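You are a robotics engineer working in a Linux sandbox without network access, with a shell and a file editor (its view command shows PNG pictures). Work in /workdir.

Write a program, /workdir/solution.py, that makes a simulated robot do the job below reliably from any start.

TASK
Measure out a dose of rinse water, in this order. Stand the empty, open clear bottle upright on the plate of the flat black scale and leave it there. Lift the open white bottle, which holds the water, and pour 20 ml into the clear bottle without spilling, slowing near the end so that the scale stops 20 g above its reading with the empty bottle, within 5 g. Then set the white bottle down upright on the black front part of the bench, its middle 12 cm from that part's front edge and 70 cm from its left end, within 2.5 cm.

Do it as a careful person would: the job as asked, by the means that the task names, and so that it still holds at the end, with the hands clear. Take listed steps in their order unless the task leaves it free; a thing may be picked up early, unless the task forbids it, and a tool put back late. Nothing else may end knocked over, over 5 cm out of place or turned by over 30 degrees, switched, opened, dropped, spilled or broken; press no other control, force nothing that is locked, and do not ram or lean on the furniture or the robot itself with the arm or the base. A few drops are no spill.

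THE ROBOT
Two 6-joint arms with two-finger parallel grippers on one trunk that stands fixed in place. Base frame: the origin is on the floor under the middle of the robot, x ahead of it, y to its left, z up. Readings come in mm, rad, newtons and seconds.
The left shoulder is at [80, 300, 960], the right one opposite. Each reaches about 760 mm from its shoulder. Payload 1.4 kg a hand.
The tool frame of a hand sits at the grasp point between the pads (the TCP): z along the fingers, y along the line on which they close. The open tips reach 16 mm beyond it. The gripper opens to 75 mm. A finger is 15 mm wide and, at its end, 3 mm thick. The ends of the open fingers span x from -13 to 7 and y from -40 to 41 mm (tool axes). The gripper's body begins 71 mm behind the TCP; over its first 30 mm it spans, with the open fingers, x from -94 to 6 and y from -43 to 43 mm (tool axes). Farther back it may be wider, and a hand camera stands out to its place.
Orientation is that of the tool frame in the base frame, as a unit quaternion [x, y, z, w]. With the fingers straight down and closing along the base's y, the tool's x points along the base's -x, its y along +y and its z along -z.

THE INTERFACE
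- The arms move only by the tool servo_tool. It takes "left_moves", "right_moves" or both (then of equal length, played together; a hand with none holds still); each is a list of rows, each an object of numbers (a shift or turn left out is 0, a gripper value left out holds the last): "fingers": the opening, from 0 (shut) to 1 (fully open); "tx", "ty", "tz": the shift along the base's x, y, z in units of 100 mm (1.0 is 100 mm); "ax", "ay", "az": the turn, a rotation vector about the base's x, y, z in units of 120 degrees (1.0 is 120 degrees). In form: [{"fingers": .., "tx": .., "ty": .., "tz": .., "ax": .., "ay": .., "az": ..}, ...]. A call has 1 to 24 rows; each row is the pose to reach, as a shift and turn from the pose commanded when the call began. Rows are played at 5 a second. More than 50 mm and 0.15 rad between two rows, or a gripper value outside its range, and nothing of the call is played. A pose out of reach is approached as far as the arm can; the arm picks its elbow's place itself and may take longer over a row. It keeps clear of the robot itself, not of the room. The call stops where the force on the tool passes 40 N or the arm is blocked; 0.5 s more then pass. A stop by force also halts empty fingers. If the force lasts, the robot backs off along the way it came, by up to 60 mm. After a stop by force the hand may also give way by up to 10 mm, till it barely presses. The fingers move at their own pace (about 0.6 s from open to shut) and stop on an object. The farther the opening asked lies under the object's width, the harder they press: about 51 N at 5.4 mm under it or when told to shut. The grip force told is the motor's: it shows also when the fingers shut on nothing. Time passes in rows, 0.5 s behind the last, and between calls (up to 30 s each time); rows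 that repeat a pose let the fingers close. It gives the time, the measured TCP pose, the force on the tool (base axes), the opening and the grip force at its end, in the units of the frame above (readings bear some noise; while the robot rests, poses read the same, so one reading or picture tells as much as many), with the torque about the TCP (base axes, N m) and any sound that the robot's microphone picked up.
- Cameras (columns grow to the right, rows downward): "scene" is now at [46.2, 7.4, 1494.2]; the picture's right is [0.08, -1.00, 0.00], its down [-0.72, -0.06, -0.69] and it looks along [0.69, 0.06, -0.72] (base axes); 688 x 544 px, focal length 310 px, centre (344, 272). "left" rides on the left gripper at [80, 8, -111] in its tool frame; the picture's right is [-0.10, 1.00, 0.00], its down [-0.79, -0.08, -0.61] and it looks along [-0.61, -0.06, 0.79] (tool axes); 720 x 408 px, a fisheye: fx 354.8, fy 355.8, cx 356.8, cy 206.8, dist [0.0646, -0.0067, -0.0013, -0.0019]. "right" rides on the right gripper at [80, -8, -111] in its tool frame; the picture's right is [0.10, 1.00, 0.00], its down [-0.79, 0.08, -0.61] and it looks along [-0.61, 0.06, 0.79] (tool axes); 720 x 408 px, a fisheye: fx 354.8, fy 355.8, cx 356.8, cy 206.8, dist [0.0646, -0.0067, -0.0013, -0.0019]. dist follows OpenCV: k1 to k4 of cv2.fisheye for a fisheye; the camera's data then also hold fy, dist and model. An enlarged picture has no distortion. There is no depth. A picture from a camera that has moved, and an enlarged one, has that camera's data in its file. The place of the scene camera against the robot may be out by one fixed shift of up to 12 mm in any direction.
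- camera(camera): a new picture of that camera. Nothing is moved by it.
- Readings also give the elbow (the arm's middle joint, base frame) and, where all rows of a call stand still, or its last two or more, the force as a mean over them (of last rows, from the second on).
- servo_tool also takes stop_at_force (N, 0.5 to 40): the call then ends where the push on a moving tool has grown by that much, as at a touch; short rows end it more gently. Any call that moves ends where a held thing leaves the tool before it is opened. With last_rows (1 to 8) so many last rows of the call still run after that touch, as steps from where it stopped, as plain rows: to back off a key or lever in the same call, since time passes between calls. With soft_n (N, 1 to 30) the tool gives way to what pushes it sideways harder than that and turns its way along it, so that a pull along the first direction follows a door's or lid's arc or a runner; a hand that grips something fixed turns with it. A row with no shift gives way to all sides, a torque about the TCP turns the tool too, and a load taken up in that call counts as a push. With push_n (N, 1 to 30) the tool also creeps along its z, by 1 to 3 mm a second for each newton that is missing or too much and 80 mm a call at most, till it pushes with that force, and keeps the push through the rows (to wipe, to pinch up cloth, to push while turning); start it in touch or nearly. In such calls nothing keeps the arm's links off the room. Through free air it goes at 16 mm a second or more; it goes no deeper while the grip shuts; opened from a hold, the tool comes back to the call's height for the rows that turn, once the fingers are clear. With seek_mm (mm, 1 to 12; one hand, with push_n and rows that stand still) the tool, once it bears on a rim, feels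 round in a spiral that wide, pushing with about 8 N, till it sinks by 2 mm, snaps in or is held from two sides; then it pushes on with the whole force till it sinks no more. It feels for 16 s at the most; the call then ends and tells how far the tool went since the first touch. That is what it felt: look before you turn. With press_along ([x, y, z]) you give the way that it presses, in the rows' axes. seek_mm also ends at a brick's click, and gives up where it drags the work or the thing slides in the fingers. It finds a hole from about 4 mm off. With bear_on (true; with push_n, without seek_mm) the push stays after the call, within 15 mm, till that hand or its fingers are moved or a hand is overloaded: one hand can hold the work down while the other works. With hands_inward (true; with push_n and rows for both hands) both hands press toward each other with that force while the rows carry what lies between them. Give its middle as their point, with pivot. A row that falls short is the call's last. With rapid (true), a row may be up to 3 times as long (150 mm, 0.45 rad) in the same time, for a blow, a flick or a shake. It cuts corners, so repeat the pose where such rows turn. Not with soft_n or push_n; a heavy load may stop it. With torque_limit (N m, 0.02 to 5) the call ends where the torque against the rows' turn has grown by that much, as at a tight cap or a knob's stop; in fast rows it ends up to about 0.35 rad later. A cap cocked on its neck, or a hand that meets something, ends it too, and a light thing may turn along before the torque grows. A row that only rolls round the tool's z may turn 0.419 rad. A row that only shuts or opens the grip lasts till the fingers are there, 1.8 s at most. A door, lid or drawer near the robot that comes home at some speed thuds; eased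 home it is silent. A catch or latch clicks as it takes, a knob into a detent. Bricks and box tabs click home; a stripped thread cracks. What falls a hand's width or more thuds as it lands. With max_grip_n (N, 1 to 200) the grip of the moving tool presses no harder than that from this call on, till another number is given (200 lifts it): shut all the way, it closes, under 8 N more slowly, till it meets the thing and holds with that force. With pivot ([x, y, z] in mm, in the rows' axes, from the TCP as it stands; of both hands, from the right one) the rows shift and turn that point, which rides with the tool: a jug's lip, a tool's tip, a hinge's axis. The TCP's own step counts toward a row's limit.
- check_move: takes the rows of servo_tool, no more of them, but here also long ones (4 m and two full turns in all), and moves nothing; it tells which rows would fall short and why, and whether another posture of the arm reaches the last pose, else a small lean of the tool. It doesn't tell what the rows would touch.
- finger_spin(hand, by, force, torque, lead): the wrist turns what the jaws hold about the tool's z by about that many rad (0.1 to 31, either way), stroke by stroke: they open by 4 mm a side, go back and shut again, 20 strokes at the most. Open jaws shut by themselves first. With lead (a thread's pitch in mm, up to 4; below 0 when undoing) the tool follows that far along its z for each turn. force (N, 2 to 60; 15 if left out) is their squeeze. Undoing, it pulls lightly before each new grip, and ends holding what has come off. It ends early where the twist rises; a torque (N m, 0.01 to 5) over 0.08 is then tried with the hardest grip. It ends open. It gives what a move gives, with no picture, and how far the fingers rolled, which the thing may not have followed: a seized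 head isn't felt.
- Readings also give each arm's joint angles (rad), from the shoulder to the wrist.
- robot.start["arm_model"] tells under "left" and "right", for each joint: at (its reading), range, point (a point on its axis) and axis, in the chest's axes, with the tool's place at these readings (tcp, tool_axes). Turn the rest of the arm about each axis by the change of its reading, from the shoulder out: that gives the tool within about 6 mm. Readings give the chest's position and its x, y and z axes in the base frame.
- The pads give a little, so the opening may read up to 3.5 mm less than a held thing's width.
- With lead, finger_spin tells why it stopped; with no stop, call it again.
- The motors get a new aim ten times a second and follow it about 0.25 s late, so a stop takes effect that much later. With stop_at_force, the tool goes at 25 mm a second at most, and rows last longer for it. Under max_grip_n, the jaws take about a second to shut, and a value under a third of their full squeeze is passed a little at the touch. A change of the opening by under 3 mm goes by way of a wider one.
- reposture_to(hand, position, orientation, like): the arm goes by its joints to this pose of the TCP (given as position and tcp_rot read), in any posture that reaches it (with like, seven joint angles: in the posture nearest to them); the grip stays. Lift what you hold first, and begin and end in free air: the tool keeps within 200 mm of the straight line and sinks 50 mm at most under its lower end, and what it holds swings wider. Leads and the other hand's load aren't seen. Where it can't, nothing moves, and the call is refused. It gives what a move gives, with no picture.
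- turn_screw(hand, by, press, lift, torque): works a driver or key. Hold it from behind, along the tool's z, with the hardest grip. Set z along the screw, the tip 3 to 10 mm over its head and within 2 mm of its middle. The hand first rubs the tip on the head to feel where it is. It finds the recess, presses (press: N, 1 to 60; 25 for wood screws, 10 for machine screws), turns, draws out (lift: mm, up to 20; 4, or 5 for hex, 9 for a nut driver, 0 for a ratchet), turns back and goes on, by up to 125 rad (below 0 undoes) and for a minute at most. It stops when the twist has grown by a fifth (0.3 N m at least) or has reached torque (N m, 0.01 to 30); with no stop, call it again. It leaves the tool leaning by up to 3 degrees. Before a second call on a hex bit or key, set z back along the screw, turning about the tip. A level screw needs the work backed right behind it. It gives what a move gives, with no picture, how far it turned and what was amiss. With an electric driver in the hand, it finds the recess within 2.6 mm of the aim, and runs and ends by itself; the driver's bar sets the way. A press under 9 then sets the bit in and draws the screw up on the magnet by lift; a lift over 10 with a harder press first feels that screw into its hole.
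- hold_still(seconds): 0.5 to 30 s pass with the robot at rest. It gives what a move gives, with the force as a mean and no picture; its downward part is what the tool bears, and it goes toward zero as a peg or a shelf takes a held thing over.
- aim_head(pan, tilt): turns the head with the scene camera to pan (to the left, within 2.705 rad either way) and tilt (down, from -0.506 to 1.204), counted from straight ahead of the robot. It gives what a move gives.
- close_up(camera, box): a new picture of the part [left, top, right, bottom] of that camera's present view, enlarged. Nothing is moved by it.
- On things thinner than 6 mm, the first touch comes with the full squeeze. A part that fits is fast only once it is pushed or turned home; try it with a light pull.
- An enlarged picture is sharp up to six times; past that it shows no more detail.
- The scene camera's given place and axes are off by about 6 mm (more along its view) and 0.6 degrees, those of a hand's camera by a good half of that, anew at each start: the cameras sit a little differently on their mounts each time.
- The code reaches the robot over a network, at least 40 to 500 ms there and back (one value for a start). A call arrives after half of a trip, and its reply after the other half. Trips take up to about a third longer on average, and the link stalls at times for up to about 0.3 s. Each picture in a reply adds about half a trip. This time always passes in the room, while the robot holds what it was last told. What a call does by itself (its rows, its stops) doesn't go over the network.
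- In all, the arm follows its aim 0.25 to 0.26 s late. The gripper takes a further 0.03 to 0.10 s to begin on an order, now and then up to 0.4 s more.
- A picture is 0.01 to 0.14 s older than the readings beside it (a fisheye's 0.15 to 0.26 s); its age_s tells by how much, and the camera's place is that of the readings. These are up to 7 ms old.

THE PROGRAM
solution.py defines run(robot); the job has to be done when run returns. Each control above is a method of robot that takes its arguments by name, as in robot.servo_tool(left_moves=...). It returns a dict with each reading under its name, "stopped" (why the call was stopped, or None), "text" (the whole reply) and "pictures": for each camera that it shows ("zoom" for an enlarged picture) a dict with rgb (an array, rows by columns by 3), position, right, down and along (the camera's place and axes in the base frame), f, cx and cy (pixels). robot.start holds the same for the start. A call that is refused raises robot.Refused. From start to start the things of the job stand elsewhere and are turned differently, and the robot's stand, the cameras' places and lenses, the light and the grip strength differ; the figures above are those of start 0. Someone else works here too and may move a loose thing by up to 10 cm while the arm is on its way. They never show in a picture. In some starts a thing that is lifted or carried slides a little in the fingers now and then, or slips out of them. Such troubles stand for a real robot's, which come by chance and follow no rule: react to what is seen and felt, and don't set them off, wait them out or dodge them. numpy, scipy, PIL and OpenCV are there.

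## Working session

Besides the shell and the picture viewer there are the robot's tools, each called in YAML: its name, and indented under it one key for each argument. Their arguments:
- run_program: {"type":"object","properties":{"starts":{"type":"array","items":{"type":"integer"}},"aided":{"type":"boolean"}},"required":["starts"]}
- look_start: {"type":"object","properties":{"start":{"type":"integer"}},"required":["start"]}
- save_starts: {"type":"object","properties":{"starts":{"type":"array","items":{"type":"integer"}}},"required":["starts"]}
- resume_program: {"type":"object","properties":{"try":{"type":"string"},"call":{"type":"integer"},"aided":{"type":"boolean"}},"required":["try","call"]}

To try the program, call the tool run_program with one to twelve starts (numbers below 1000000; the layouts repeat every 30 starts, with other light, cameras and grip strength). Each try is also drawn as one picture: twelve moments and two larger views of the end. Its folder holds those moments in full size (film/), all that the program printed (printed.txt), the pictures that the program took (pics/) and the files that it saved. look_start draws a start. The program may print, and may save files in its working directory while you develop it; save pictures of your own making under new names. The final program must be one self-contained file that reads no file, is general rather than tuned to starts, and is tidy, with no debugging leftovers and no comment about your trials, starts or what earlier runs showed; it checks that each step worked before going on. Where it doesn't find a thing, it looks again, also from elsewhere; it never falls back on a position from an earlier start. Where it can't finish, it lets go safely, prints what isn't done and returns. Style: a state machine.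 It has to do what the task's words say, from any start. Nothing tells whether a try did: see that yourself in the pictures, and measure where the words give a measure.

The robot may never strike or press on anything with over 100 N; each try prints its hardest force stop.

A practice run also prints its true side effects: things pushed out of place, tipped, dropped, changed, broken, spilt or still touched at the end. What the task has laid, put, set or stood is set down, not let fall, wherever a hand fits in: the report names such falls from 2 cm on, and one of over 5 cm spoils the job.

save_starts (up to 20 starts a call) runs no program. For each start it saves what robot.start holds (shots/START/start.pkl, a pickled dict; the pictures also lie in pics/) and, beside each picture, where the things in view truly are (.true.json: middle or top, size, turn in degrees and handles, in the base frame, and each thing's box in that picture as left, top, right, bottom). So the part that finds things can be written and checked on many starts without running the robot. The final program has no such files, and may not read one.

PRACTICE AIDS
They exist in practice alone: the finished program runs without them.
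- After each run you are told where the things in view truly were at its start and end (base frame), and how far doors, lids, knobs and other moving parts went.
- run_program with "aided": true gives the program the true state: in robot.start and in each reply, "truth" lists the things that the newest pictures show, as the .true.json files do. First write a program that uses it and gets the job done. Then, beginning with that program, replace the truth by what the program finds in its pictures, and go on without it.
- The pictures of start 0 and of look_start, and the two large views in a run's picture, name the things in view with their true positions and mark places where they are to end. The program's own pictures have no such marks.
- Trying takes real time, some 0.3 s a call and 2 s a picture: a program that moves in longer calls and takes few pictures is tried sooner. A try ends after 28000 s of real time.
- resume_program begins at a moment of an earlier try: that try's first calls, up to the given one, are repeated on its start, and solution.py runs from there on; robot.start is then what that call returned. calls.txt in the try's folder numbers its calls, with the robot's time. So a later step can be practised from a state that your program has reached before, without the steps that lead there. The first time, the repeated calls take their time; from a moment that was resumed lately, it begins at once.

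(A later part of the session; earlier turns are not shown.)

View /workdir/v/a.png

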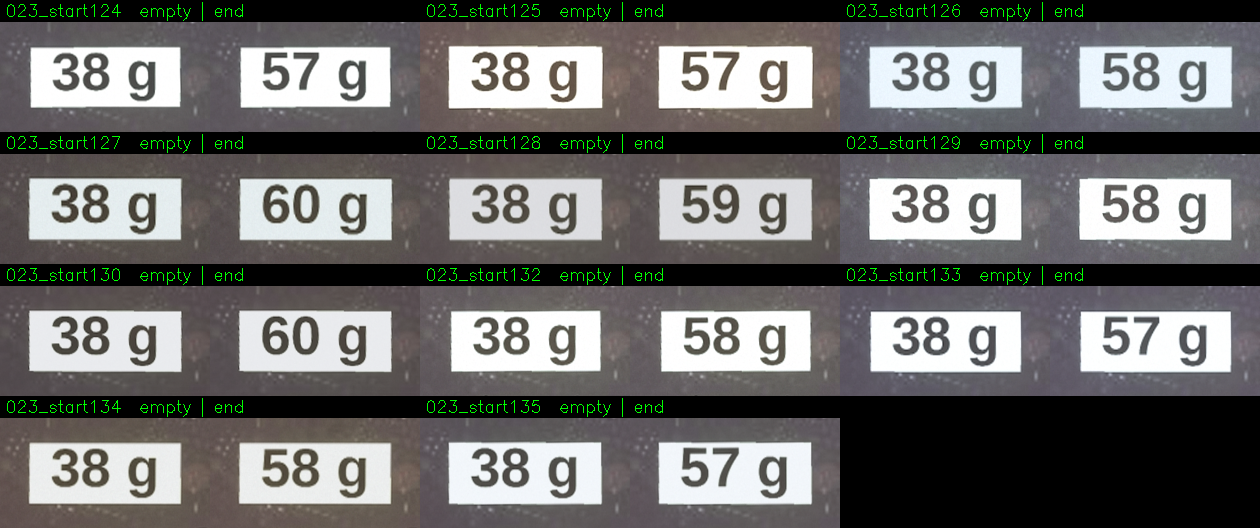

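run_program:
  starts: [136,137,138,139,140,141,142,143,144,145,146,147]

```text
start 136: the program ran to its end; ended at 270 s after 182 calls; force stops 0; side effects: none; picture: runs/027_start136/film.png
truly, at the start (base frame, mm): clear spray bottle middle [534.0, 244.0, 850.0], turned 91.0 degrees; parcel scale pan top [552.0, 20.0, 778.0], turned -90.0 degrees; alcohol refill bottle middle [567.0, -148.0, 835.0], turned -155.0 degrees; repair bench top [790.0, -90.0, 760.0], turned -90.0 degrees; red refill cap middle [550.0, -300.0, 768.0], turned -90.0 degrees; parcel scale tare button middle [448.0, -35.0, 779.0], slid to -0.0 (shut 0.0, open 2.0); spray button middle [626.0, 478.0, 776.0], slid to -0.0 (shut 0.0, open 5.0); red socket switch middle [700.0, 253.0, 798.0], turned to -12.0 degrees (shut -12.0, open 12.0); parcel scale middle [534.0, 20.0, 769.0], turned -90.0 degrees; white spray head middle [727.0, 509.0, 776.0], turned -73.0 degrees; white phone frame middle [727.0, -369.0, 764.0], turned -63.0 degrees; steel screw tray middle [709.0, 70.0, 766.0], turned -86.0 degrees; large phone battery middle [782.0, -179.0, 783.0], turned -93.0 degrees; white tablet middle [789.0, -174.0, 773.0], turned -95.0 degrees; opened smartphone middle [793.0, -181.0, 782.0], turned -93.0 degrees; black tablet middle [802.0, -184.0, 764.0], turned -93.0 degrees
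truly, at the end (base frame, mm): clear spray bottle middle [554.0, 6.0, 868.0], turned 65.0 degrees; parcel scale pan top [552.0, 20.0, 778.0], turned -90.0 degrees; alcohol refill bottle middle [462.0, -191.0, 835.0], turned -156.0 degrees; repair bench top [790.0, -90.0, 760.0], turned -90.0 degrees
truly, parts that move: parcel scale tare button slides from 0 (shut) to 2 (open) mm: -0 at the start, -0 to -0 on the way, -0 at the end; spray button slides from 0 (shut) to 5 (open) mm: -0 at the start, -0 to -0 on the way, -0 at the end; red socket switch turns from -12 (shut) to 12 (open) degrees: -12 at the start, -12 to -12 on the way, -12 at the end
Poured 19 g; the white bottle stands 4 mm from its goal.

start 137: the program ran to its end; ended at 287 s after 185 calls; force stops 0; side effects: none; picture: runs/027_start137/film.png
truly, at the start (base frame, mm): clear spray bottle middle [632.0, 242.0, 850.0], turned -146.0 degrees; parcel scale pan top [629.0, 20.0, 778.0], turned -90.0 degrees; alcohol refill bottle middle [655.0, -161.0, 835.0], turned 109.0 degrees; repair bench top [840.0, -90.0, 760.0], turned -90.0 degrees; red refill cap middle [600.0, -300.0, 768.0], turned -90.0 degrees; parcel scale tare button middle [525.0, -35.0, 779.0], slid to -0.0 (shut 0.0, open 2.0); spray button middle [676.0, 478.0, 776.0], slid to -0.0 (shut 0.0, open 5.0); red socket switch middle [750.0, 253.0, 798.0], turned to -12.0 degrees (shut -12.0, open 12.0); parcel scale middle [611.0, 20.0, 769.0], turned -90.0 degrees; white spray head middle [777.0, 509.0, 776.0], turned -73.0 degrees; white phone frame middle [777.0, -369.0, 764.0], turned -63.0 degrees
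truly, at the end (base frame, mm): clear spray bottle middle [605.0, 10.0, 868.0], turned -175.0 degrees; parcel scale pan top [629.0, 20.0, 778.0], turned -90.0 degrees; alcohol refill bottle middle [516.0, -190.0, 835.0], turned 110.0 degrees; repair bench top [840.0, -90.0, 760.0], turned -90.0 degrees
truly, parts that move: parcel scale tare button slides from 0 (shut) to 2 (open) mm: -0 at the start, -0 to -0 on the way, -0 at the end; spray button slides from 0 (shut) to 5 (open) mm: -0 at the start, -0 to -0 on the way, -0 at the end; red socket switch turns from -12 (shut) to 12 (open) degrees: -12 at the start, -12 to -12 on the way, -12 at the end
Poured 21 g; the white bottle stands 7 mm from its goal.

start 138: the program ran to its end; ended at 312 s after 208 calls; force stops 0; side effects: spilled 5 ml or g; something was spilt; picture: runs/027_start138/film.png
truly, at the start (base frame, mm): clear spray bottle middle [589.0, 243.0, 850.0], turned 175.0 degrees; parcel scale pan top [620.0, 70.0, 778.0], turned -90.0 degrees; alcohol refill bottle middle [647.0, -147.0, 835.0], turned 38.0 degrees; repair bench top [840.0, -40.0, 760.0], turned -90.0 degrees; red refill cap middle [600.0, -250.0, 768.0], turned -90.0 degrees; parcel scale tare button middle [516.0, 15.0, 779.0], slid to -0.0 (shut 0.0, open 2.0); parcel scale middle [602.0, 70.0, 769.0], turned -90.0 degrees; red socket switch middle [750.0, 303.0, 798.0], turned to -12.0 degrees (shut -12.0, open 12.0); spray button middle [676.0, 528.0, 776.0], slid to -0.0 (shut 0.0, open 5.0); white phone frame middle [777.0, -319.0, 764.0], turned -63.0 degrees; white spray head middle [777.0, 559.0, 776.0], turned -73.0 degrees; steel screw tray middle [777.0, 120.0, 766.0], turned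 -86.0 degrees
truly, at the end (base frame, mm): clear spray bottle middle [600.0, 46.0, 868.0], turned 146.0 degrees; parcel scale pan top [620.0, 70.0, 778.0], turned -90.0 degrees; alcohol refill bottle middle [513.0, -142.0, 835.0], turned 44.0 degrees; repair bench top [840.0, -40.0, 760.0], turned -90.0 degrees
truly, parts that move: parcel scale tare button slides from 0 (shut) to 2 (open) mm: -0 at the start, -0 to -0 on the way, -0 at the end; red socket switch turns from -12 (shut) to 12 (open) degrees: -12 at the start, -12 to -12 on the way, -12 at the end; spray button slides from 0 (shut) to 5 (open) mm: -0 at the start, -0 to -0 on the way, -0 at the end
Poured 20 g; the white bottle stands 3 mm from its goal.

start 139: the program ran to its end; ended at 243 s after 192 calls; force stops 0; side effects: none; picture: runs/027_start139/film.png
truly, at the start (base frame, mm): clear spray bottle middle [585.0, 202.0, 850.0], turned -121.0 degrees; parcel scale pan top [618.0, 54.0, 778.0], turned -90.0 degrees; alcohol refill bottle middle [624.0, -107.0, 835.0], turned -53.0 degrees; repair bench top [890.0, -90.0, 760.0], turned -90.0 degrees; red refill cap middle [650.0, -300.0, 768.0], turned -90.0 degrees; parcel scale tare button middle [514.0, -1.0, 779.0], slid to -0.0 (shut 0.0, open 2.0); parcel scale middle [600.0, 54.0, 769.0], turned -90.0 degrees; spray button middle [726.0, 478.0, 776.0], slid to -0.0 (shut 0.0, open 5.0); red socket switch middle [800.0, 253.0, 798.0], turned to -12.0 degrees (shut -12.0, open 12.0); white spray head middle [827.0, 509.0, 776.0], turned -73.0 degrees; steel screw tray middle [775.0, 104.0, 766.0], turned -86.0 degrees
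truly, at the end (base frame, mm): clear spray bottle middle [587.0, 31.0, 868.0], turned -146.0 degrees; parcel scale pan top [618.0, 54.0, 778.0], turned -90.0 degrees; alcohol refill bottle middle [562.0, -179.0, 835.0], turned -64.0 degrees; repair bench top [890.0, -90.0, 760.0], turned -90.0 degrees
truly, parts that move: parcel scale tare button slides from 0 (shut) to 2 (open) mm: -0 at the start, -0 to -0 on the way, -0 at the end; spray button slides from 0 (shut) to 5 (open) mm: -0 at the start, -0 to -0 on the way, -0 at the end; red socket switch turns from -12 (shut) to 12 (open) degrees: -12 at the start, -12 to -12 on the way, -12 at the end
Poured 18 g; the white bottle stands 7 mm from its goal.

start 140: the program ran to its end; ended at 321 s after 239 calls; force stops 0; side effects: none; picture: runs/027_start140/film.png
truly, at the start (base frame, mm): clear spray bottle middle [551.0, 225.0, 850.0], turned -156.0 degrees; parcel scale pan top [554.0, 20.0, 778.0], turned -90.0 degrees; alcohol refill bottle middle [605.0, -183.0, 835.0], turned 143.0 degrees; repair bench top [840.0, -90.0, 760.0], turned -90.0 degrees; red refill cap middle [600.0, -300.0, 768.0], turned -90.0 degrees; parcel scale tare button middle [450.0, -35.0, 779.0], slid to -0.0 (shut 0.0, open 2.0); parcel scale middle [536.0, 20.0, 769.0], turned -90.0 degrees; spray button middle [676.0, 478.0, 776.0], slid to -0.0 (shut 0.0, open 5.0); red socket switch middle [750.0, 253.0, 798.0], turned to -12.0 degrees (shut -12.0, open 12.0); white spray head middle [777.0, 509.0, 776.0], turned -73.0 degrees; white phone frame middle [777.0, -369.0, 764.0], turned -63.0 degrees; steel screw tray middle [711.0, 70.0, 766.0], turned -86.0 degrees
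truly, at the end (base frame, mm): clear spray bottle middle [558.0, 15.0, 868.0], turned 177.0 degrees; parcel scale pan top [554.0, 20.0, 778.0], turned -90.0 degrees; alcohol refill bottle middle [514.0, -185.0, 835.0], turned 144.0 degrees; repair bench top [840.0, -90.0, 760.0], turned -90.0 degrees
truly, parts that move: parcel scale tare button slides from 0 (shut) to 2 (open) mm: -0 at the start, -0 to -0 on the way, -0 at the end; spray button slides from 0 (shut) to 5 (open) mm: -0 at the start, -0 to -0 on the way, -0 at the end; red socket switch turns from -12 (shut) to 12 (open) degrees: -12 at the start, -12 to -12 on the way, -12 at the end
the pour was cut short
Poured 22 g; the white bottle stands 4 mm from its goal.

start 141: the program ran to its end; ended at 487 s after 333 calls; force stops 0; side effects: none; picture: runs/027_start141/film.png
truly, at the start (base frame, mm): clear spray bottle middle [616.0, 258.0, 850.0], turned -107.0 degrees; parcel scale pan top [617.0, 20.0, 778.0], turned -90.0 degrees; alcohol refill bottle middle [659.0, -188.0, 835.0], turned -38.0 degrees; repair bench top [840.0, -90.0, 760.0], turned -90.0 degrees; red refill cap middle [600.0, -300.0, 768.0], turned -90.0 degrees; parcel scale tare button middle [513.0, -35.0, 779.0], slid to -0.0 (shut 0.0, open 2.0); spray button middle [676.0, 478.0, 776.0], slid to -0.0 (shut 0.0, open 5.0); parcel scale middle [599.0, 20.0, 769.0], turned -90.0 degrees; red socket switch middle [750.0, 253.0, 798.0], turned to -12.0 degrees (shut -12.0, open 12.0); white spray head middle [777.0, 509.0, 776.0], turned -73.0 degrees; white phone frame middle [777.0, -369.0, 764.0], turned -63.0 degrees
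truly, at the end (base frame, mm): clear spray bottle middle [600.0, -11.0, 868.0], turned -139.0 degrees; parcel scale pan top [617.0, 20.0, 778.0], turned -90.0 degrees; alcohol refill bottle middle [509.0, -189.0, 835.0], turned -40.0 degrees; repair bench top [840.0, -90.0, 760.0], turned -90.0 degrees
truly, parts that move: parcel scale tare button slides from 0 (shut) to 2 (open) mm: -0 at the start, -0 to -0 on the way, -0 at the end; spray button slides from 0 (shut) to 5 (open) mm: -0 at the start, -0 to -0 on the way, -0 at the end; red socket switch turns from -12 (shut) to 12 (open) degrees: -12 at the start, -12 to -12 on the way, -12 at the end
BRING: the right arm was stopped: stopped in row 7 (right hand): the held thing left the tool; the commanded pose is now the measured one
the pour was cut short
the pour was cut short
Poured 21 g; the white bottle stands 3 mm from its goal.

start 142: the program ran to its end; ended at 323 s after 239 calls; force stops 0; side effects: none; picture: runs/027_start142/film.png
truly, at the start (base frame, mm): clear spray bottle middle [623.0, 252.0, 850.0], turned -112.0 degrees; parcel scale pan top [659.0, 20.0, 778.0], turned -90.0 degrees; alcohol refill bottle middle [669.0, -149.0, 835.0], turned 140.0 degrees; repair bench top [890.0, -90.0, 760.0], turned -90.0 degrees; red refill cap middle [650.0, -300.0, 768.0], turned -90.0 degrees; parcel scale tare button middle [555.0, -35.0, 779.0], slid to -0.0 (shut 0.0, open 2.0); parcel scale middle [641.0, 20.0, 769.0], turned -90.0 degrees; spray button middle [726.0, 478.0, 776.0], slid to -0.0 (shut 0.0, open 5.0); red socket switch middle [800.0, 253.0, 798.0], turned to -12.0 degrees (shut -12.0, open 12.0); white spray head middle [827.0, 509.0,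 776.0], turned -73.0 degrees
truly, at the end (base frame, mm): clear spray bottle middle [627.0, 7.0, 868.0], turned -142.0 degrees; parcel scale pan top [659.0, 20.0, 778.0], turned -90.0 degrees; alcohol refill bottle middle [562.0, -191.0, 835.0], turned 138.0 degrees; repair bench top [890.0, -90.0, 760.0], turned -90.0 degrees
truly, parts that move: parcel scale tare button slides from 0 (shut) to 2 (open) mm: -0 at the start, -0 to -0 on the way, -0 at the end; spray button slides from 0 (shut) to 5 (open) mm: -0 at the start, -0 to -0 on the way, -0 at the end; red socket switch turns from -12 (shut) to 12 (open) degrees: -12 at the start, -12 to -12 on the way, -12 at the end
the pour was cut short
Poured 22 g; the white bottle stands 4 mm from its goal.

start 143: the program ran to its end; ended at 250 s after 186 calls; force stops 0; side effects: none; picture: runs/027_start143/film.png
truly, at the start (base frame, mm): clear spray bottle middle [634.0, 191.0, 850.0], turned 76.0 degrees; parcel scale pan top [629.0, 20.0, 778.0], turned -90.0 degrees; alcohol refill bottle middle [665.0, -166.0, 835.0], turned 129.0 degrees; repair bench top [840.0, -90.0, 760.0], turned -90.0 degrees; red refill cap middle [600.0, -300.0, 768.0], turned -90.0 degrees; parcel scale tare button middle [525.0, -35.0, 779.0], slid to -0.0 (shut 0.0, open 2.0); spray button middle [676.0, 478.0, 776.0], slid to -0.0 (shut 0.0, open 5.0); red socket switch middle [750.0, 253.0, 798.0], turned to -12.0 degrees (shut -12.0, open 12.0); parcel scale middle [611.0, 20.0, 769.0], turned -90.0 degrees; white spray head middle [777.0, 509.0, 776.0], turned -73.0 degrees; white phone frame middle [777.0, -369.0, 764.0], turned -63.0 degrees
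truly, at the end (base frame, mm): clear spray bottle middle [602.0, 0.0, 868.0], turned 52.0 degrees; parcel scale pan top [629.0, 20.0, 778.0], turned -90.0 degrees; alcohol refill bottle middle [514.0, -188.0, 835.0], turned 143.0 degrees; repair bench top [840.0, -90.0, 760.0], turned -90.0 degrees
truly, parts that move: parcel scale tare button slides from 0 (shut) to 2 (open) mm: -0 at the start, -0 to -0 on the way, -0 at the end; spray button slides from 0 (shut) to 5 (open) mm: -0 at the start, -0 to -0 on the way, -0 at the end; red socket switch turns from -12 (shut) to 12 (open) degrees: -12 at the start, -12 to -12 on the way, -12 at the end
Poured 19 g; the white bottle stands 4 mm from its goal.

start 144: the program ran to its end; ended at 243 s after 192 calls; force stops 0; side effects: none; picture: runs/027_start144/film.png
truly, at the start (base frame, mm): clear spray bottle middle [572.0, 213.0, 850.0], turned -123.0 degrees; parcel scale pan top [586.0, 70.0, 778.0], turned -90.0 degrees; alcohol refill bottle middle [601.0, -95.0, 835.0], turned -19.0 degrees; repair bench top [790.0, -40.0, 760.0], turned -90.0 degrees; red refill cap middle [550.0, -250.0, 768.0], turned -90.0 degrees; parcel scale middle [568.0, 70.0, 769.0], turned -90.0 degrees; red socket switch middle [700.0, 303.0, 798.0], turned to -12.0 degrees (shut -12.0, open 12.0); parcel scale tare button middle [482.0, 15.0, 779.0], slid to -0.0 (shut 0.0, open 2.0); spray button middle [626.0, 528.0, 776.0], slid to -0.0 (shut 0.0, open 5.0); white phone frame middle [727.0, -319.0, 764.0], turned -63.0 degrees; white spray head middle [727.0, 559.0, 776.0], turned -73.0 degrees; main circuit board middle [741.0, -468.0, 761.0], turned -91.0 degrees; steel screw tray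 middle [743.0, 120.0, 766.0], turned -86.0 degrees; large phone battery middle [782.0, -129.0, 783.0], turned -93.0 degrees; toothbrush middle [780.0, -500.0, 768.0], turned 86.0 degrees; white tablet middle [789.0, -124.0, 773.0], turned -95.0 degrees
truly, at the end (base frame, mm): clear spray bottle middle [568.0, 46.0, 868.0], turned -148.0 degrees; parcel scale pan top [586.0, 70.0, 778.0], turned -90.0 degrees; alcohol refill bottle middle [462.0, -138.0, 835.0], turned -17.0 degrees; repair bench top [790.0, -40.0, 760.0], turned -90.0 degrees
truly, parts that move: red socket switch turns from -12 (shut) to 12 (open) degrees: -12 at the start, -12 to -12 on the way, -12 at the end; parcel scale tare button slides from 0 (shut) to 2 (open) mm: -0 at the start, -0 to -0 on the way, -0 at the end; spray button slides from 0 (shut) to 5 (open) mm: -0 at the start, -0 to -0 on the way, -0 at the end
Poured 19 g; the white bottle stands 4 mm from its goal.

start 145: the program ran to its end; ended at 390 s after 251 calls; force stops 0; side effects: none; picture: runs/027_start145/film.png
truly, at the start (base frame, mm): clear spray bottle middle [643.0, 280.0, 850.0], turned -105.0 degrees; parcel scale pan top [669.0, 70.0, 778.0], turned -90.0 degrees; alcohol refill bottle middle [666.0, -103.0, 835.0], turned 45.0 degrees; repair bench top [890.0, -40.0, 760.0], turned -90.0 degrees; red refill cap middle [650.0, -250.0, 768.0], turned -90.0 degrees; parcel scale tare button middle [565.0, 15.0, 779.0], slid to -0.0 (shut 0.0, open 2.0); parcel scale middle [651.0, 70.0, 769.0], turned -90.0 degrees; red socket switch middle [800.0, 303.0, 798.0], turned to -12.0 degrees (shut -12.0, open 12.0); spray button middle [726.0, 528.0, 776.0], slid to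 -0.0 (shut 0.0, open 5.0); white spray head middle [827.0, 559.0, 776.0], turned -73.0 degrees
truly, at the end (base frame, mm): clear spray bottle middle [645.0, 50.0, 868.0], turned -137.0 degrees; parcel scale pan top [669.0, 70.0, 778.0], turned -90.0 degrees; alcohol refill bottle middle [567.0, -138.0, 835.0], turned 42.0 degrees; repair bench top [890.0, -40.0, 760.0], turned -90.0 degrees
truly, parts that move: parcel scale tare button slides from 0 (shut) to 2 (open) mm: -0 at the start, -0 to -0 on the way, -0 at the end; red socket switch turns from -12 (shut) to 12 (open) degrees: -12 at the start, -12 to -12 on the way, -12 at the end; spray button slides from 0 (shut) to 5 (open) mm: -0 at the start, -0 to -0 on the way, -0 at the end
the pour was cut short
Poured 20 g; the white bottle stands 7 mm from its goal.

start 146: the program ran to its end; ended at 303 s after 181 calls; force stops 0; side effects: none; picture: runs/027_start146/film.png
truly, at the start (base frame, mm): clear spray bottle middle [535.0, 247.0, 850.0], turned 50.0 degrees; parcel scale pan top [568.0, 46.0, 778.0], turned -90.0 degrees; alcohol refill bottle middle [578.0, -164.0, 835.0], turned 154.0 degrees; repair bench top [840.0, -90.0, 760.0], turned -90.0 degrees; red refill cap middle [600.0, -300.0, 768.0], turned -90.0 degrees; parcel scale tare button middle [464.0, -9.0, 779.0], slid to -0.0 (shut 0.0, open 2.0); parcel scale middle [550.0, 46.0, 769.0], turned -90.0 degrees; spray button middle [676.0, 478.0, 776.0], slid to -0.0 (shut 0.0, open 5.0); red socket switch middle [750.0, 253.0, 798.0], turned to -12.0 degrees (shut -12.0, open 12.0); white spray head middle [777.0, 509.0, 776.0], turned -73.0 degrees; steel screw tray middle [725.0, 96.0, 766.0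], turned -86.0 degrees; white phone frame middle [777.0, -369.0, 764.0], turned -63.0 degrees
truly, at the end (base frame, mm): clear spray bottle middle [557.0, 31.0, 868.0], turned 22.0 degrees; parcel scale pan top [568.0, 46.0, 778.0], turned -90.0 degrees; alcohol refill bottle middle [514.0, -193.0, 835.0], turned 150.0 degrees; repair bench top [840.0, -90.0, 760.0], turned -90.0 degrees
truly, parts that move: parcel scale tare button slides from 0 (shut) to 2 (open) mm: -0 at the start, -0 to -0 on the way, -0 at the end; spray button slides from 0 (shut) to 5 (open) mm: -0 at the start, -0 to -0 on the way, -0 at the end; red socket switch turns from -12 (shut) to 12 (open) degrees: -12 at the start, -12 to -12 on the way, -12 at the end
Poured 24 g; the white bottle stands 4 mm from its goal.

start 147: the program ran to its end; ended at 261 s after 201 calls; force stops 0; side effects: none; picture: runs/027_start147/film.png
truly, at the start (base frame, mm): clear spray bottle middle [568.0, 173.0, 850.0], turned 162.0 degrees; parcel scale pan top [618.0, -1.0, 778.0], turned -90.0 degrees; alcohol refill bottle middle [624.0, -168.0, 835.0], turned -29.0 degrees; repair bench top [890.0, -140.0, 760.0], turned -90.0 degrees; red refill cap middle [650.0, -350.0, 768.0], turned -90.0 degrees; parcel scale tare button middle [514.0, -56.0, 779.0], slid to -0.0 (shut 0.0, open 2.0); parcel scale middle [600.0, -1.0, 769.0], turned -90.0 degrees; white spray head middle [827.0, 459.0, 776.0], turned -73.0 degrees; red socket switch middle [800.0, 203.0, 798.0], turned to -12.0 degrees (shut -12.0, open 12.0)
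truly, at the end (base frame, mm): clear spray bottle middle [588.0, -16.0, 868.0], turned 141.0 degrees; parcel scale pan top [618.0, -1.0, 778.0], turned -90.0 degrees; alcohol refill bottle middle [562.0, -235.0, 835.0], turned -37.0 degrees; repair bench top [890.0, -140.0, 760.0], turned -90.0 degrees
truly, parts that move: parcel scale tare button slides from 0 (shut) to 2 (open) mm: -0 at the start, -0 to -0 on the way, -0 at the end; red socket switch turns from -12 (shut) to 12 (open) degrees: -12 at the start, -12 to -12 on the way, -12 at the end; spray button slides from 0 (shut) to 5 (open) mm: -0 at the start, -0 to -0 on the way, -0 at the end
Poured 19 g; the white bottle stands 1 mm from its goal.
```

```bash
cd /workdir; md5sum solution.py; ls runs | tail -15; cat runs/027_start138/printed.txt; ls runs/027_start138 runs/027_start138/pics | head -150
```

```text
296a7a7c94421b94565521ee6c73ac89  solution.py
026_start568
026_start581
026_start611
027_start136
027_start137
027_start138
027_start139
027_start140
027_start141
027_start142
027_start143
027_start144
027_start145
027_start146
027_start147
Poured 20 g; the white bottle stands 3 mm from its goal.
runs/027_start138:
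calls.txt
film
film.png
pics
printed.txt
solution.py

runs/027_start138/pics:
000_left.json
000_left.png
000_right.json
000_right.png
000_scene.json
000_scene.png
010_scene.json
010_scene.png
011_zoom.json
011_zoom.png
012_zoom.json
012_zoom.png
013_zoom.json
013_zoom.png
014_zoom.json
014_zoom.png
017_left.json
017_left.png
018_zoom.json
018_zoom.png
019_left.json
019_left.png
021_left.json
021_left.png
024_left.json
024_left.png
027_left.json
027_left.png
029_left.json
029_left.png
035_zoom.json
035_zoom.png
038_zoom.json
038_zoom.png
054_left.json
054_left.png
056_zoom.json
056_zoom.png
058_zoom.json
058_zoom.png
061_zoom.json
061_zoom.png
064_right.json
064_right.png
065_zoom.json
065_zoom.png
066_right.json
066_right.png
068_right.json
068_right.png
071_right.json
071_right.png
073_right.json
073_right.png
079_zoom.json
079_zoom.png
082_left.json
082_left.png
086_zoom.json
086_zoom.png
088_left.json
088_left.png
089_zoom.json
089_zoom.png
092_left.json
092_left.png
093_zoom.json
093_zoom.png
095_zoom.json
095_zoom.png
098_left.json
098_left.png
099_zoom.json
099_zoom.png
102_left.json
102_left.png
103_zoom.json
103_zoom.png
106_zoom.json
106_zoom.png
109_left.json
109_left.png
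110_zoom.json
110_zoom.png
112_left.json
112_left.png
113_zoom.json
113_zoom.png
116_zoom.json
116_zoom.png
118_zoom.json
118_zoom.png
119_zoom.json
119_zoom.png
122_zoom.json
122_zoom.png
123_zoom.json
123_zoom.png
125_zoom.json
125_zoom.png
126_zoom.json
126_zoom.png
128_zoom.json
128_zoom.png
129_zoom.json
129_zoom.png
132_zoom.json
132_zoom.png
133_zoom.json
133_zoom.png
135_zoom.json
135_zoom.png
136_zoom.json
136_zoom.png
139_zoom.json
139_zoom.png
140_zoom.json
140_zoom.png
142_zoom.json
142_zoom.png
143_zoom.json
143_zoom.png
145_zoom.json
145_zoom.png
146_zoom.json
146_zoom.png
149_zoom.json
149_zoom.png
150_zoom.json
150_zoom.png
152_zoom.json
152_zoom.png
153_zoom.json
153_zoom.png
155_zoom.json
155_zoom.png
156_zoom.json
156_zoom.png
159_zoom.json
159_zoom.png
160_zoom.json
```

```bash
cd /workdir; cat src/e_job.py 2>/dev/null || ls src
```

```text
# ---------------------------------------------------------------- the job

class State(Enum):
    SURVEY = auto()
    FETCH_CLEAR = auto()
    PLACE_CLEAR = auto()
    TARE = auto()
    FETCH_WHITE = auto()
    BRING = auto()
    AIM = auto()
    POUR = auto()
    WEIGH = auto()
    PLACE_WHITE = auto()
    RECOVER = auto()
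    DONE = auto()


class Job:
    """The state machine: each state is the method of its name, and returns the next state."""

    MAX_SETBACKS = 20
    HEAD_POSES = ((0.0, 0.9), (0.2, 0.75), (-0.2, 0.75), (0.0, 1.05))
    LOADED = 15  # grams from which something stands on the plate
    DRY_TILT, LAST_TILT = 74.0, 92.0  # degrees at which no water runs yet, and beyond which none is tried for
    GRAMS_A_DEGREE = 12.0
    FLOW_SECONDS = 5.0  # at a fixed tilt the flow dies down within about this time

    def __init__(self, robot):
        self.link = Link(robot)
        self.scale = Scale(self.link)
        self.clear = Bottle(self.link, "clear bottle", CLEAR_BOTTLE, "left",
                            grip_height=110, pitch=35, short=0, squeeze=20, weight=0.37)
        self.white = Bottle(self.link, "white bottle", WHITE_BOTTLE, "right",
                            grip_height=76, pitch=18, short=4, squeeze=45, weight=2.85)
        self.spout = Spout(self.link, self.clear, self.white)
        self.goal = self.empty = None
        self.poured, self.dosed = 0.0, False
        self.first_tilt = self.DRY_TILT
        self.setbacks = 0

    def run(self):
        state = State.SURVEY
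        while state is not State.DONE:
            try:
                state = getattr(self, state.name.lower())()
            except (Setback, Failure) as problem:
                print(f"{state.name}: {problem}")
                self.setbacks += 1
                if isinstance(problem, Failure) or self.setbacks > self.MAX_SETBACKS:
                    return self.give_up()
                state = State.RECOVER
        print(f"Poured {self.poured:.0f} g; the white bottle stands {self.off_goal():.0f} mm from its goal.")
        if abs(self.poured - DOSE) > DOSE_TOLERANCE:
            print("Not done: the dose is not within its tolerance.")

    def off_goal(self):
        return np.linalg.norm(self.white.foot - self.goal)

    def survey(self):
        """Look at everything with the hands out of the way, and decide what is left to do."""
        for arm in self.link.arms.values():
            arm.park()
        loaded = self.look_around()
        if not loaded or np.linalg.norm(self.clear.foot - self.scale.spot()) > 45:
            return State.FETCH_CLEAR
        if not self.dosed:
            return State.TARE
        self.poured = self.scale.read_at_rest() - self.empty
        if self.off_goal() > 12:
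            self.check_progress("the white bottle stands off its goal")
            return State.FETCH_WHITE
        return State.DONE

    def check_progress(self, problem):
        print(problem)
        self.setbacks += 1
        if self.setbacks > self.MAX_SETBACKS:
            raise Failure(problem)

    def look_around(self):
        """Find the things from one pose of the head after another."""
        for pan, tilt in 2 * self.HEAD_POSES:
            self.link.call("aim_head", pan=pan, tilt=tilt)
            try:
                return self.find_things()
            except Setback as problem:
                missing = problem
        raise Failure(f"{missing}, from any view")

    def find_things(self):
        """Find the goal, the scale and both bottles; tell whether the clear one is on the plate."""
        picture = self.link.look("scene")
        self.goal = find_goal(picture)
        if self.goal is None:
            raise Setback("the bench's edges are not to be seen")
        self.scale.find(picture)
        loaded = self.scale.read() >= self.LOADED
        beside = self.scale.spot() * [1, 1, 0] + BENCH_Z * UP
        right, left = [beside + (0, y, 0) for y in (-180, -330)], [beside + (0, y, 0) for y in (210, 360)]
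        # The two outlines are much alike, so the bottle that is found first is hidden from the other's search.
        if loaded:
            self.search(self.clear, [self.scale.spot()], 35)
            self.search(self.white, right, 85, self.clear)
        else:
            self.search(self.white, right, 85)
            self.search(self.clear, left, 85, self.white)
        return loaded

    def search(self, bottle, middles, spread, other=None):
        for look in (bottle.look_for, bottle.scout):
            for middle in middles:
                foot = look(middle, spread, other)
                if foot is not None:
                    bottle.foot = foot
                    return
        raise Setback(f"the {bottle.name} is not to be seen")

    def fetch_clear(self):
        self.clear.pick_up()
        return State.PLACE_CLEAR

    def place_clear(self):
        for _ in range(3):
            self.scale.read()
            spot = self.scale.spot()
            self.clear.carry_over(spot, Spout.VIEWS[0])
            self.scale.read()
            if np.linalg.norm(self.scale.spot() - spot) < 10:
                self.clear.set_down(spot, Spout.VIEWS[0])
                return State.TARE
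        raise Setback("the scale does not stay in its place")

    def tare(self):
        """Check that the clear bottle stands on the plate, and note the reading with it empty."""
        self.spout.watch(Spout.VIEWS[0])
        grams = self.scale.read_at_rest()
        if grams < self.LOADED:
            raise Setback("the clear bottle does not weigh on the scale")
        if self.empty is None:
            self.empty = grams
        return State.FETCH_WHITE

    def fetch_white(self):
        self.white.pick_up()
        return State.PLACE_WHITE if self.dosed else State.BRING

    def bring(self):
        """Bring the white bottle to the side of the clear one, with the left hand's camera watching."""
        self.clear.confirm()
        self.spout.watch(self.spout.view)
        self.spout.bring()
        self.first_tilt = self.DRY_TILT
        return State.AIM

    def aim(self):
        """Poise it, tilted as far as no water runs, with its lip over the clear bottle's mouth."""
        for _ in range(5):
            self.spout.poise()
            self.spout.correct(self.spout.measure(6))
            if self.spout.astray() < 1.8:
                return State.POUR
        raise Setback("the white bottle's lip does not settle over the clear bottle's mouth")

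    def pour(self):
        try:
            for tilt in (self.DRY_TILT - 2, self.first_tilt):
                self.spout.creep_to(tilt)
                if not self.spout.track():
                    return State.WEIGH
            self.dose()
        finally:
            self.first_tilt = max(self.first_tilt, self.spout.tilt - 2)
            self.spout.cut()
        return State.WEIGH

    def dose(self):
        """Tilt on in small steps, smaller near the end, each only when the flow would die down short of the dose."""
        spout, history = self.spout, []
        stepped = self.link.readings["clock"]
        while True:
            self.poured = self.scale.read() - self.empty
            now = self.link.readings["clock"]
            history = [*(h for h in history[:-1] if h[0] > now - 3.5), *history[-1:], (now, self.poured)]
            rate = max(0.0, np.polyfit(*np.transpose(history), 1)[0]) if len(history) > 1 else 0.0
            if self.poured + 0.8 * rate >= DOSE:
                return
            missing = DOSE + 2 - self.poured - rate * self.FLOW_SECONDS
            if missing < 1 or (self.poured > 2 and now - stepped < 2.5):
                self.link.wait(0.5)
                continue
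            if spout.tilt >= self.LAST_TILT:
                raise Failure("the scale shows too little water, however far the bottle is tilted")
            spout.creep_by(np.clip(missing / 2 / self.GRAMS_A_DEGREE, 0.15, 0.35))
            stepped = self.link.readings["clock"]
            if rate < 0.7 and not spout.track():
                return

    def weigh(self):
        """Let the scale come to rest, and either pour on or right the bottle."""
        at_cut, self.poured = self.poured, self.scale.read_at_rest() - self.empty
        if self.poured < DOSE - 2.5:
            self.check_progress("the pour was cut short")
            if at_cut > self.poured + 5:  # the bottles have touched
                self.spout.raised += 2
            self.spout.lift()
            return State.AIM
        self.dosed = True
        self.spout.draw_back()
        return State.PLACE_WHITE

    def place_white(self):
        azimuth = bearing(self.goal - self.white.arm.base)
        self.white.carry_over(self.goal, azimuth)
        self.white.set_down(self.goal, azimuth)
        return State.SURVEY

    def recover(self):
        """Right the white bottle and empty both hands."""
        if self.spout.tilt > 0 and self.white.in_fingers():
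            self.spout.draw_back()
        self.spout.tilt = 0.0
        for bottle in (self.white, self.clear):
            if bottle.held:
                bottle.put_back()
        return State.SURVEY

    def give_up(self):
        try:
            self.recover()
            for arm in self.link.arms.values():
                arm.park()
        except Setback as problem:
            print(f"The hands could not be cleared: {problem}")
        steps = ["stand the clear bottle on the scale"] * (self.empty is None) + ["pour the dose"] * (not self.dosed)
        print("Not done:", ", ".join([*steps, "set the white bottle down at its goal"]))


def run(robot):
    Job(robot).run()
```

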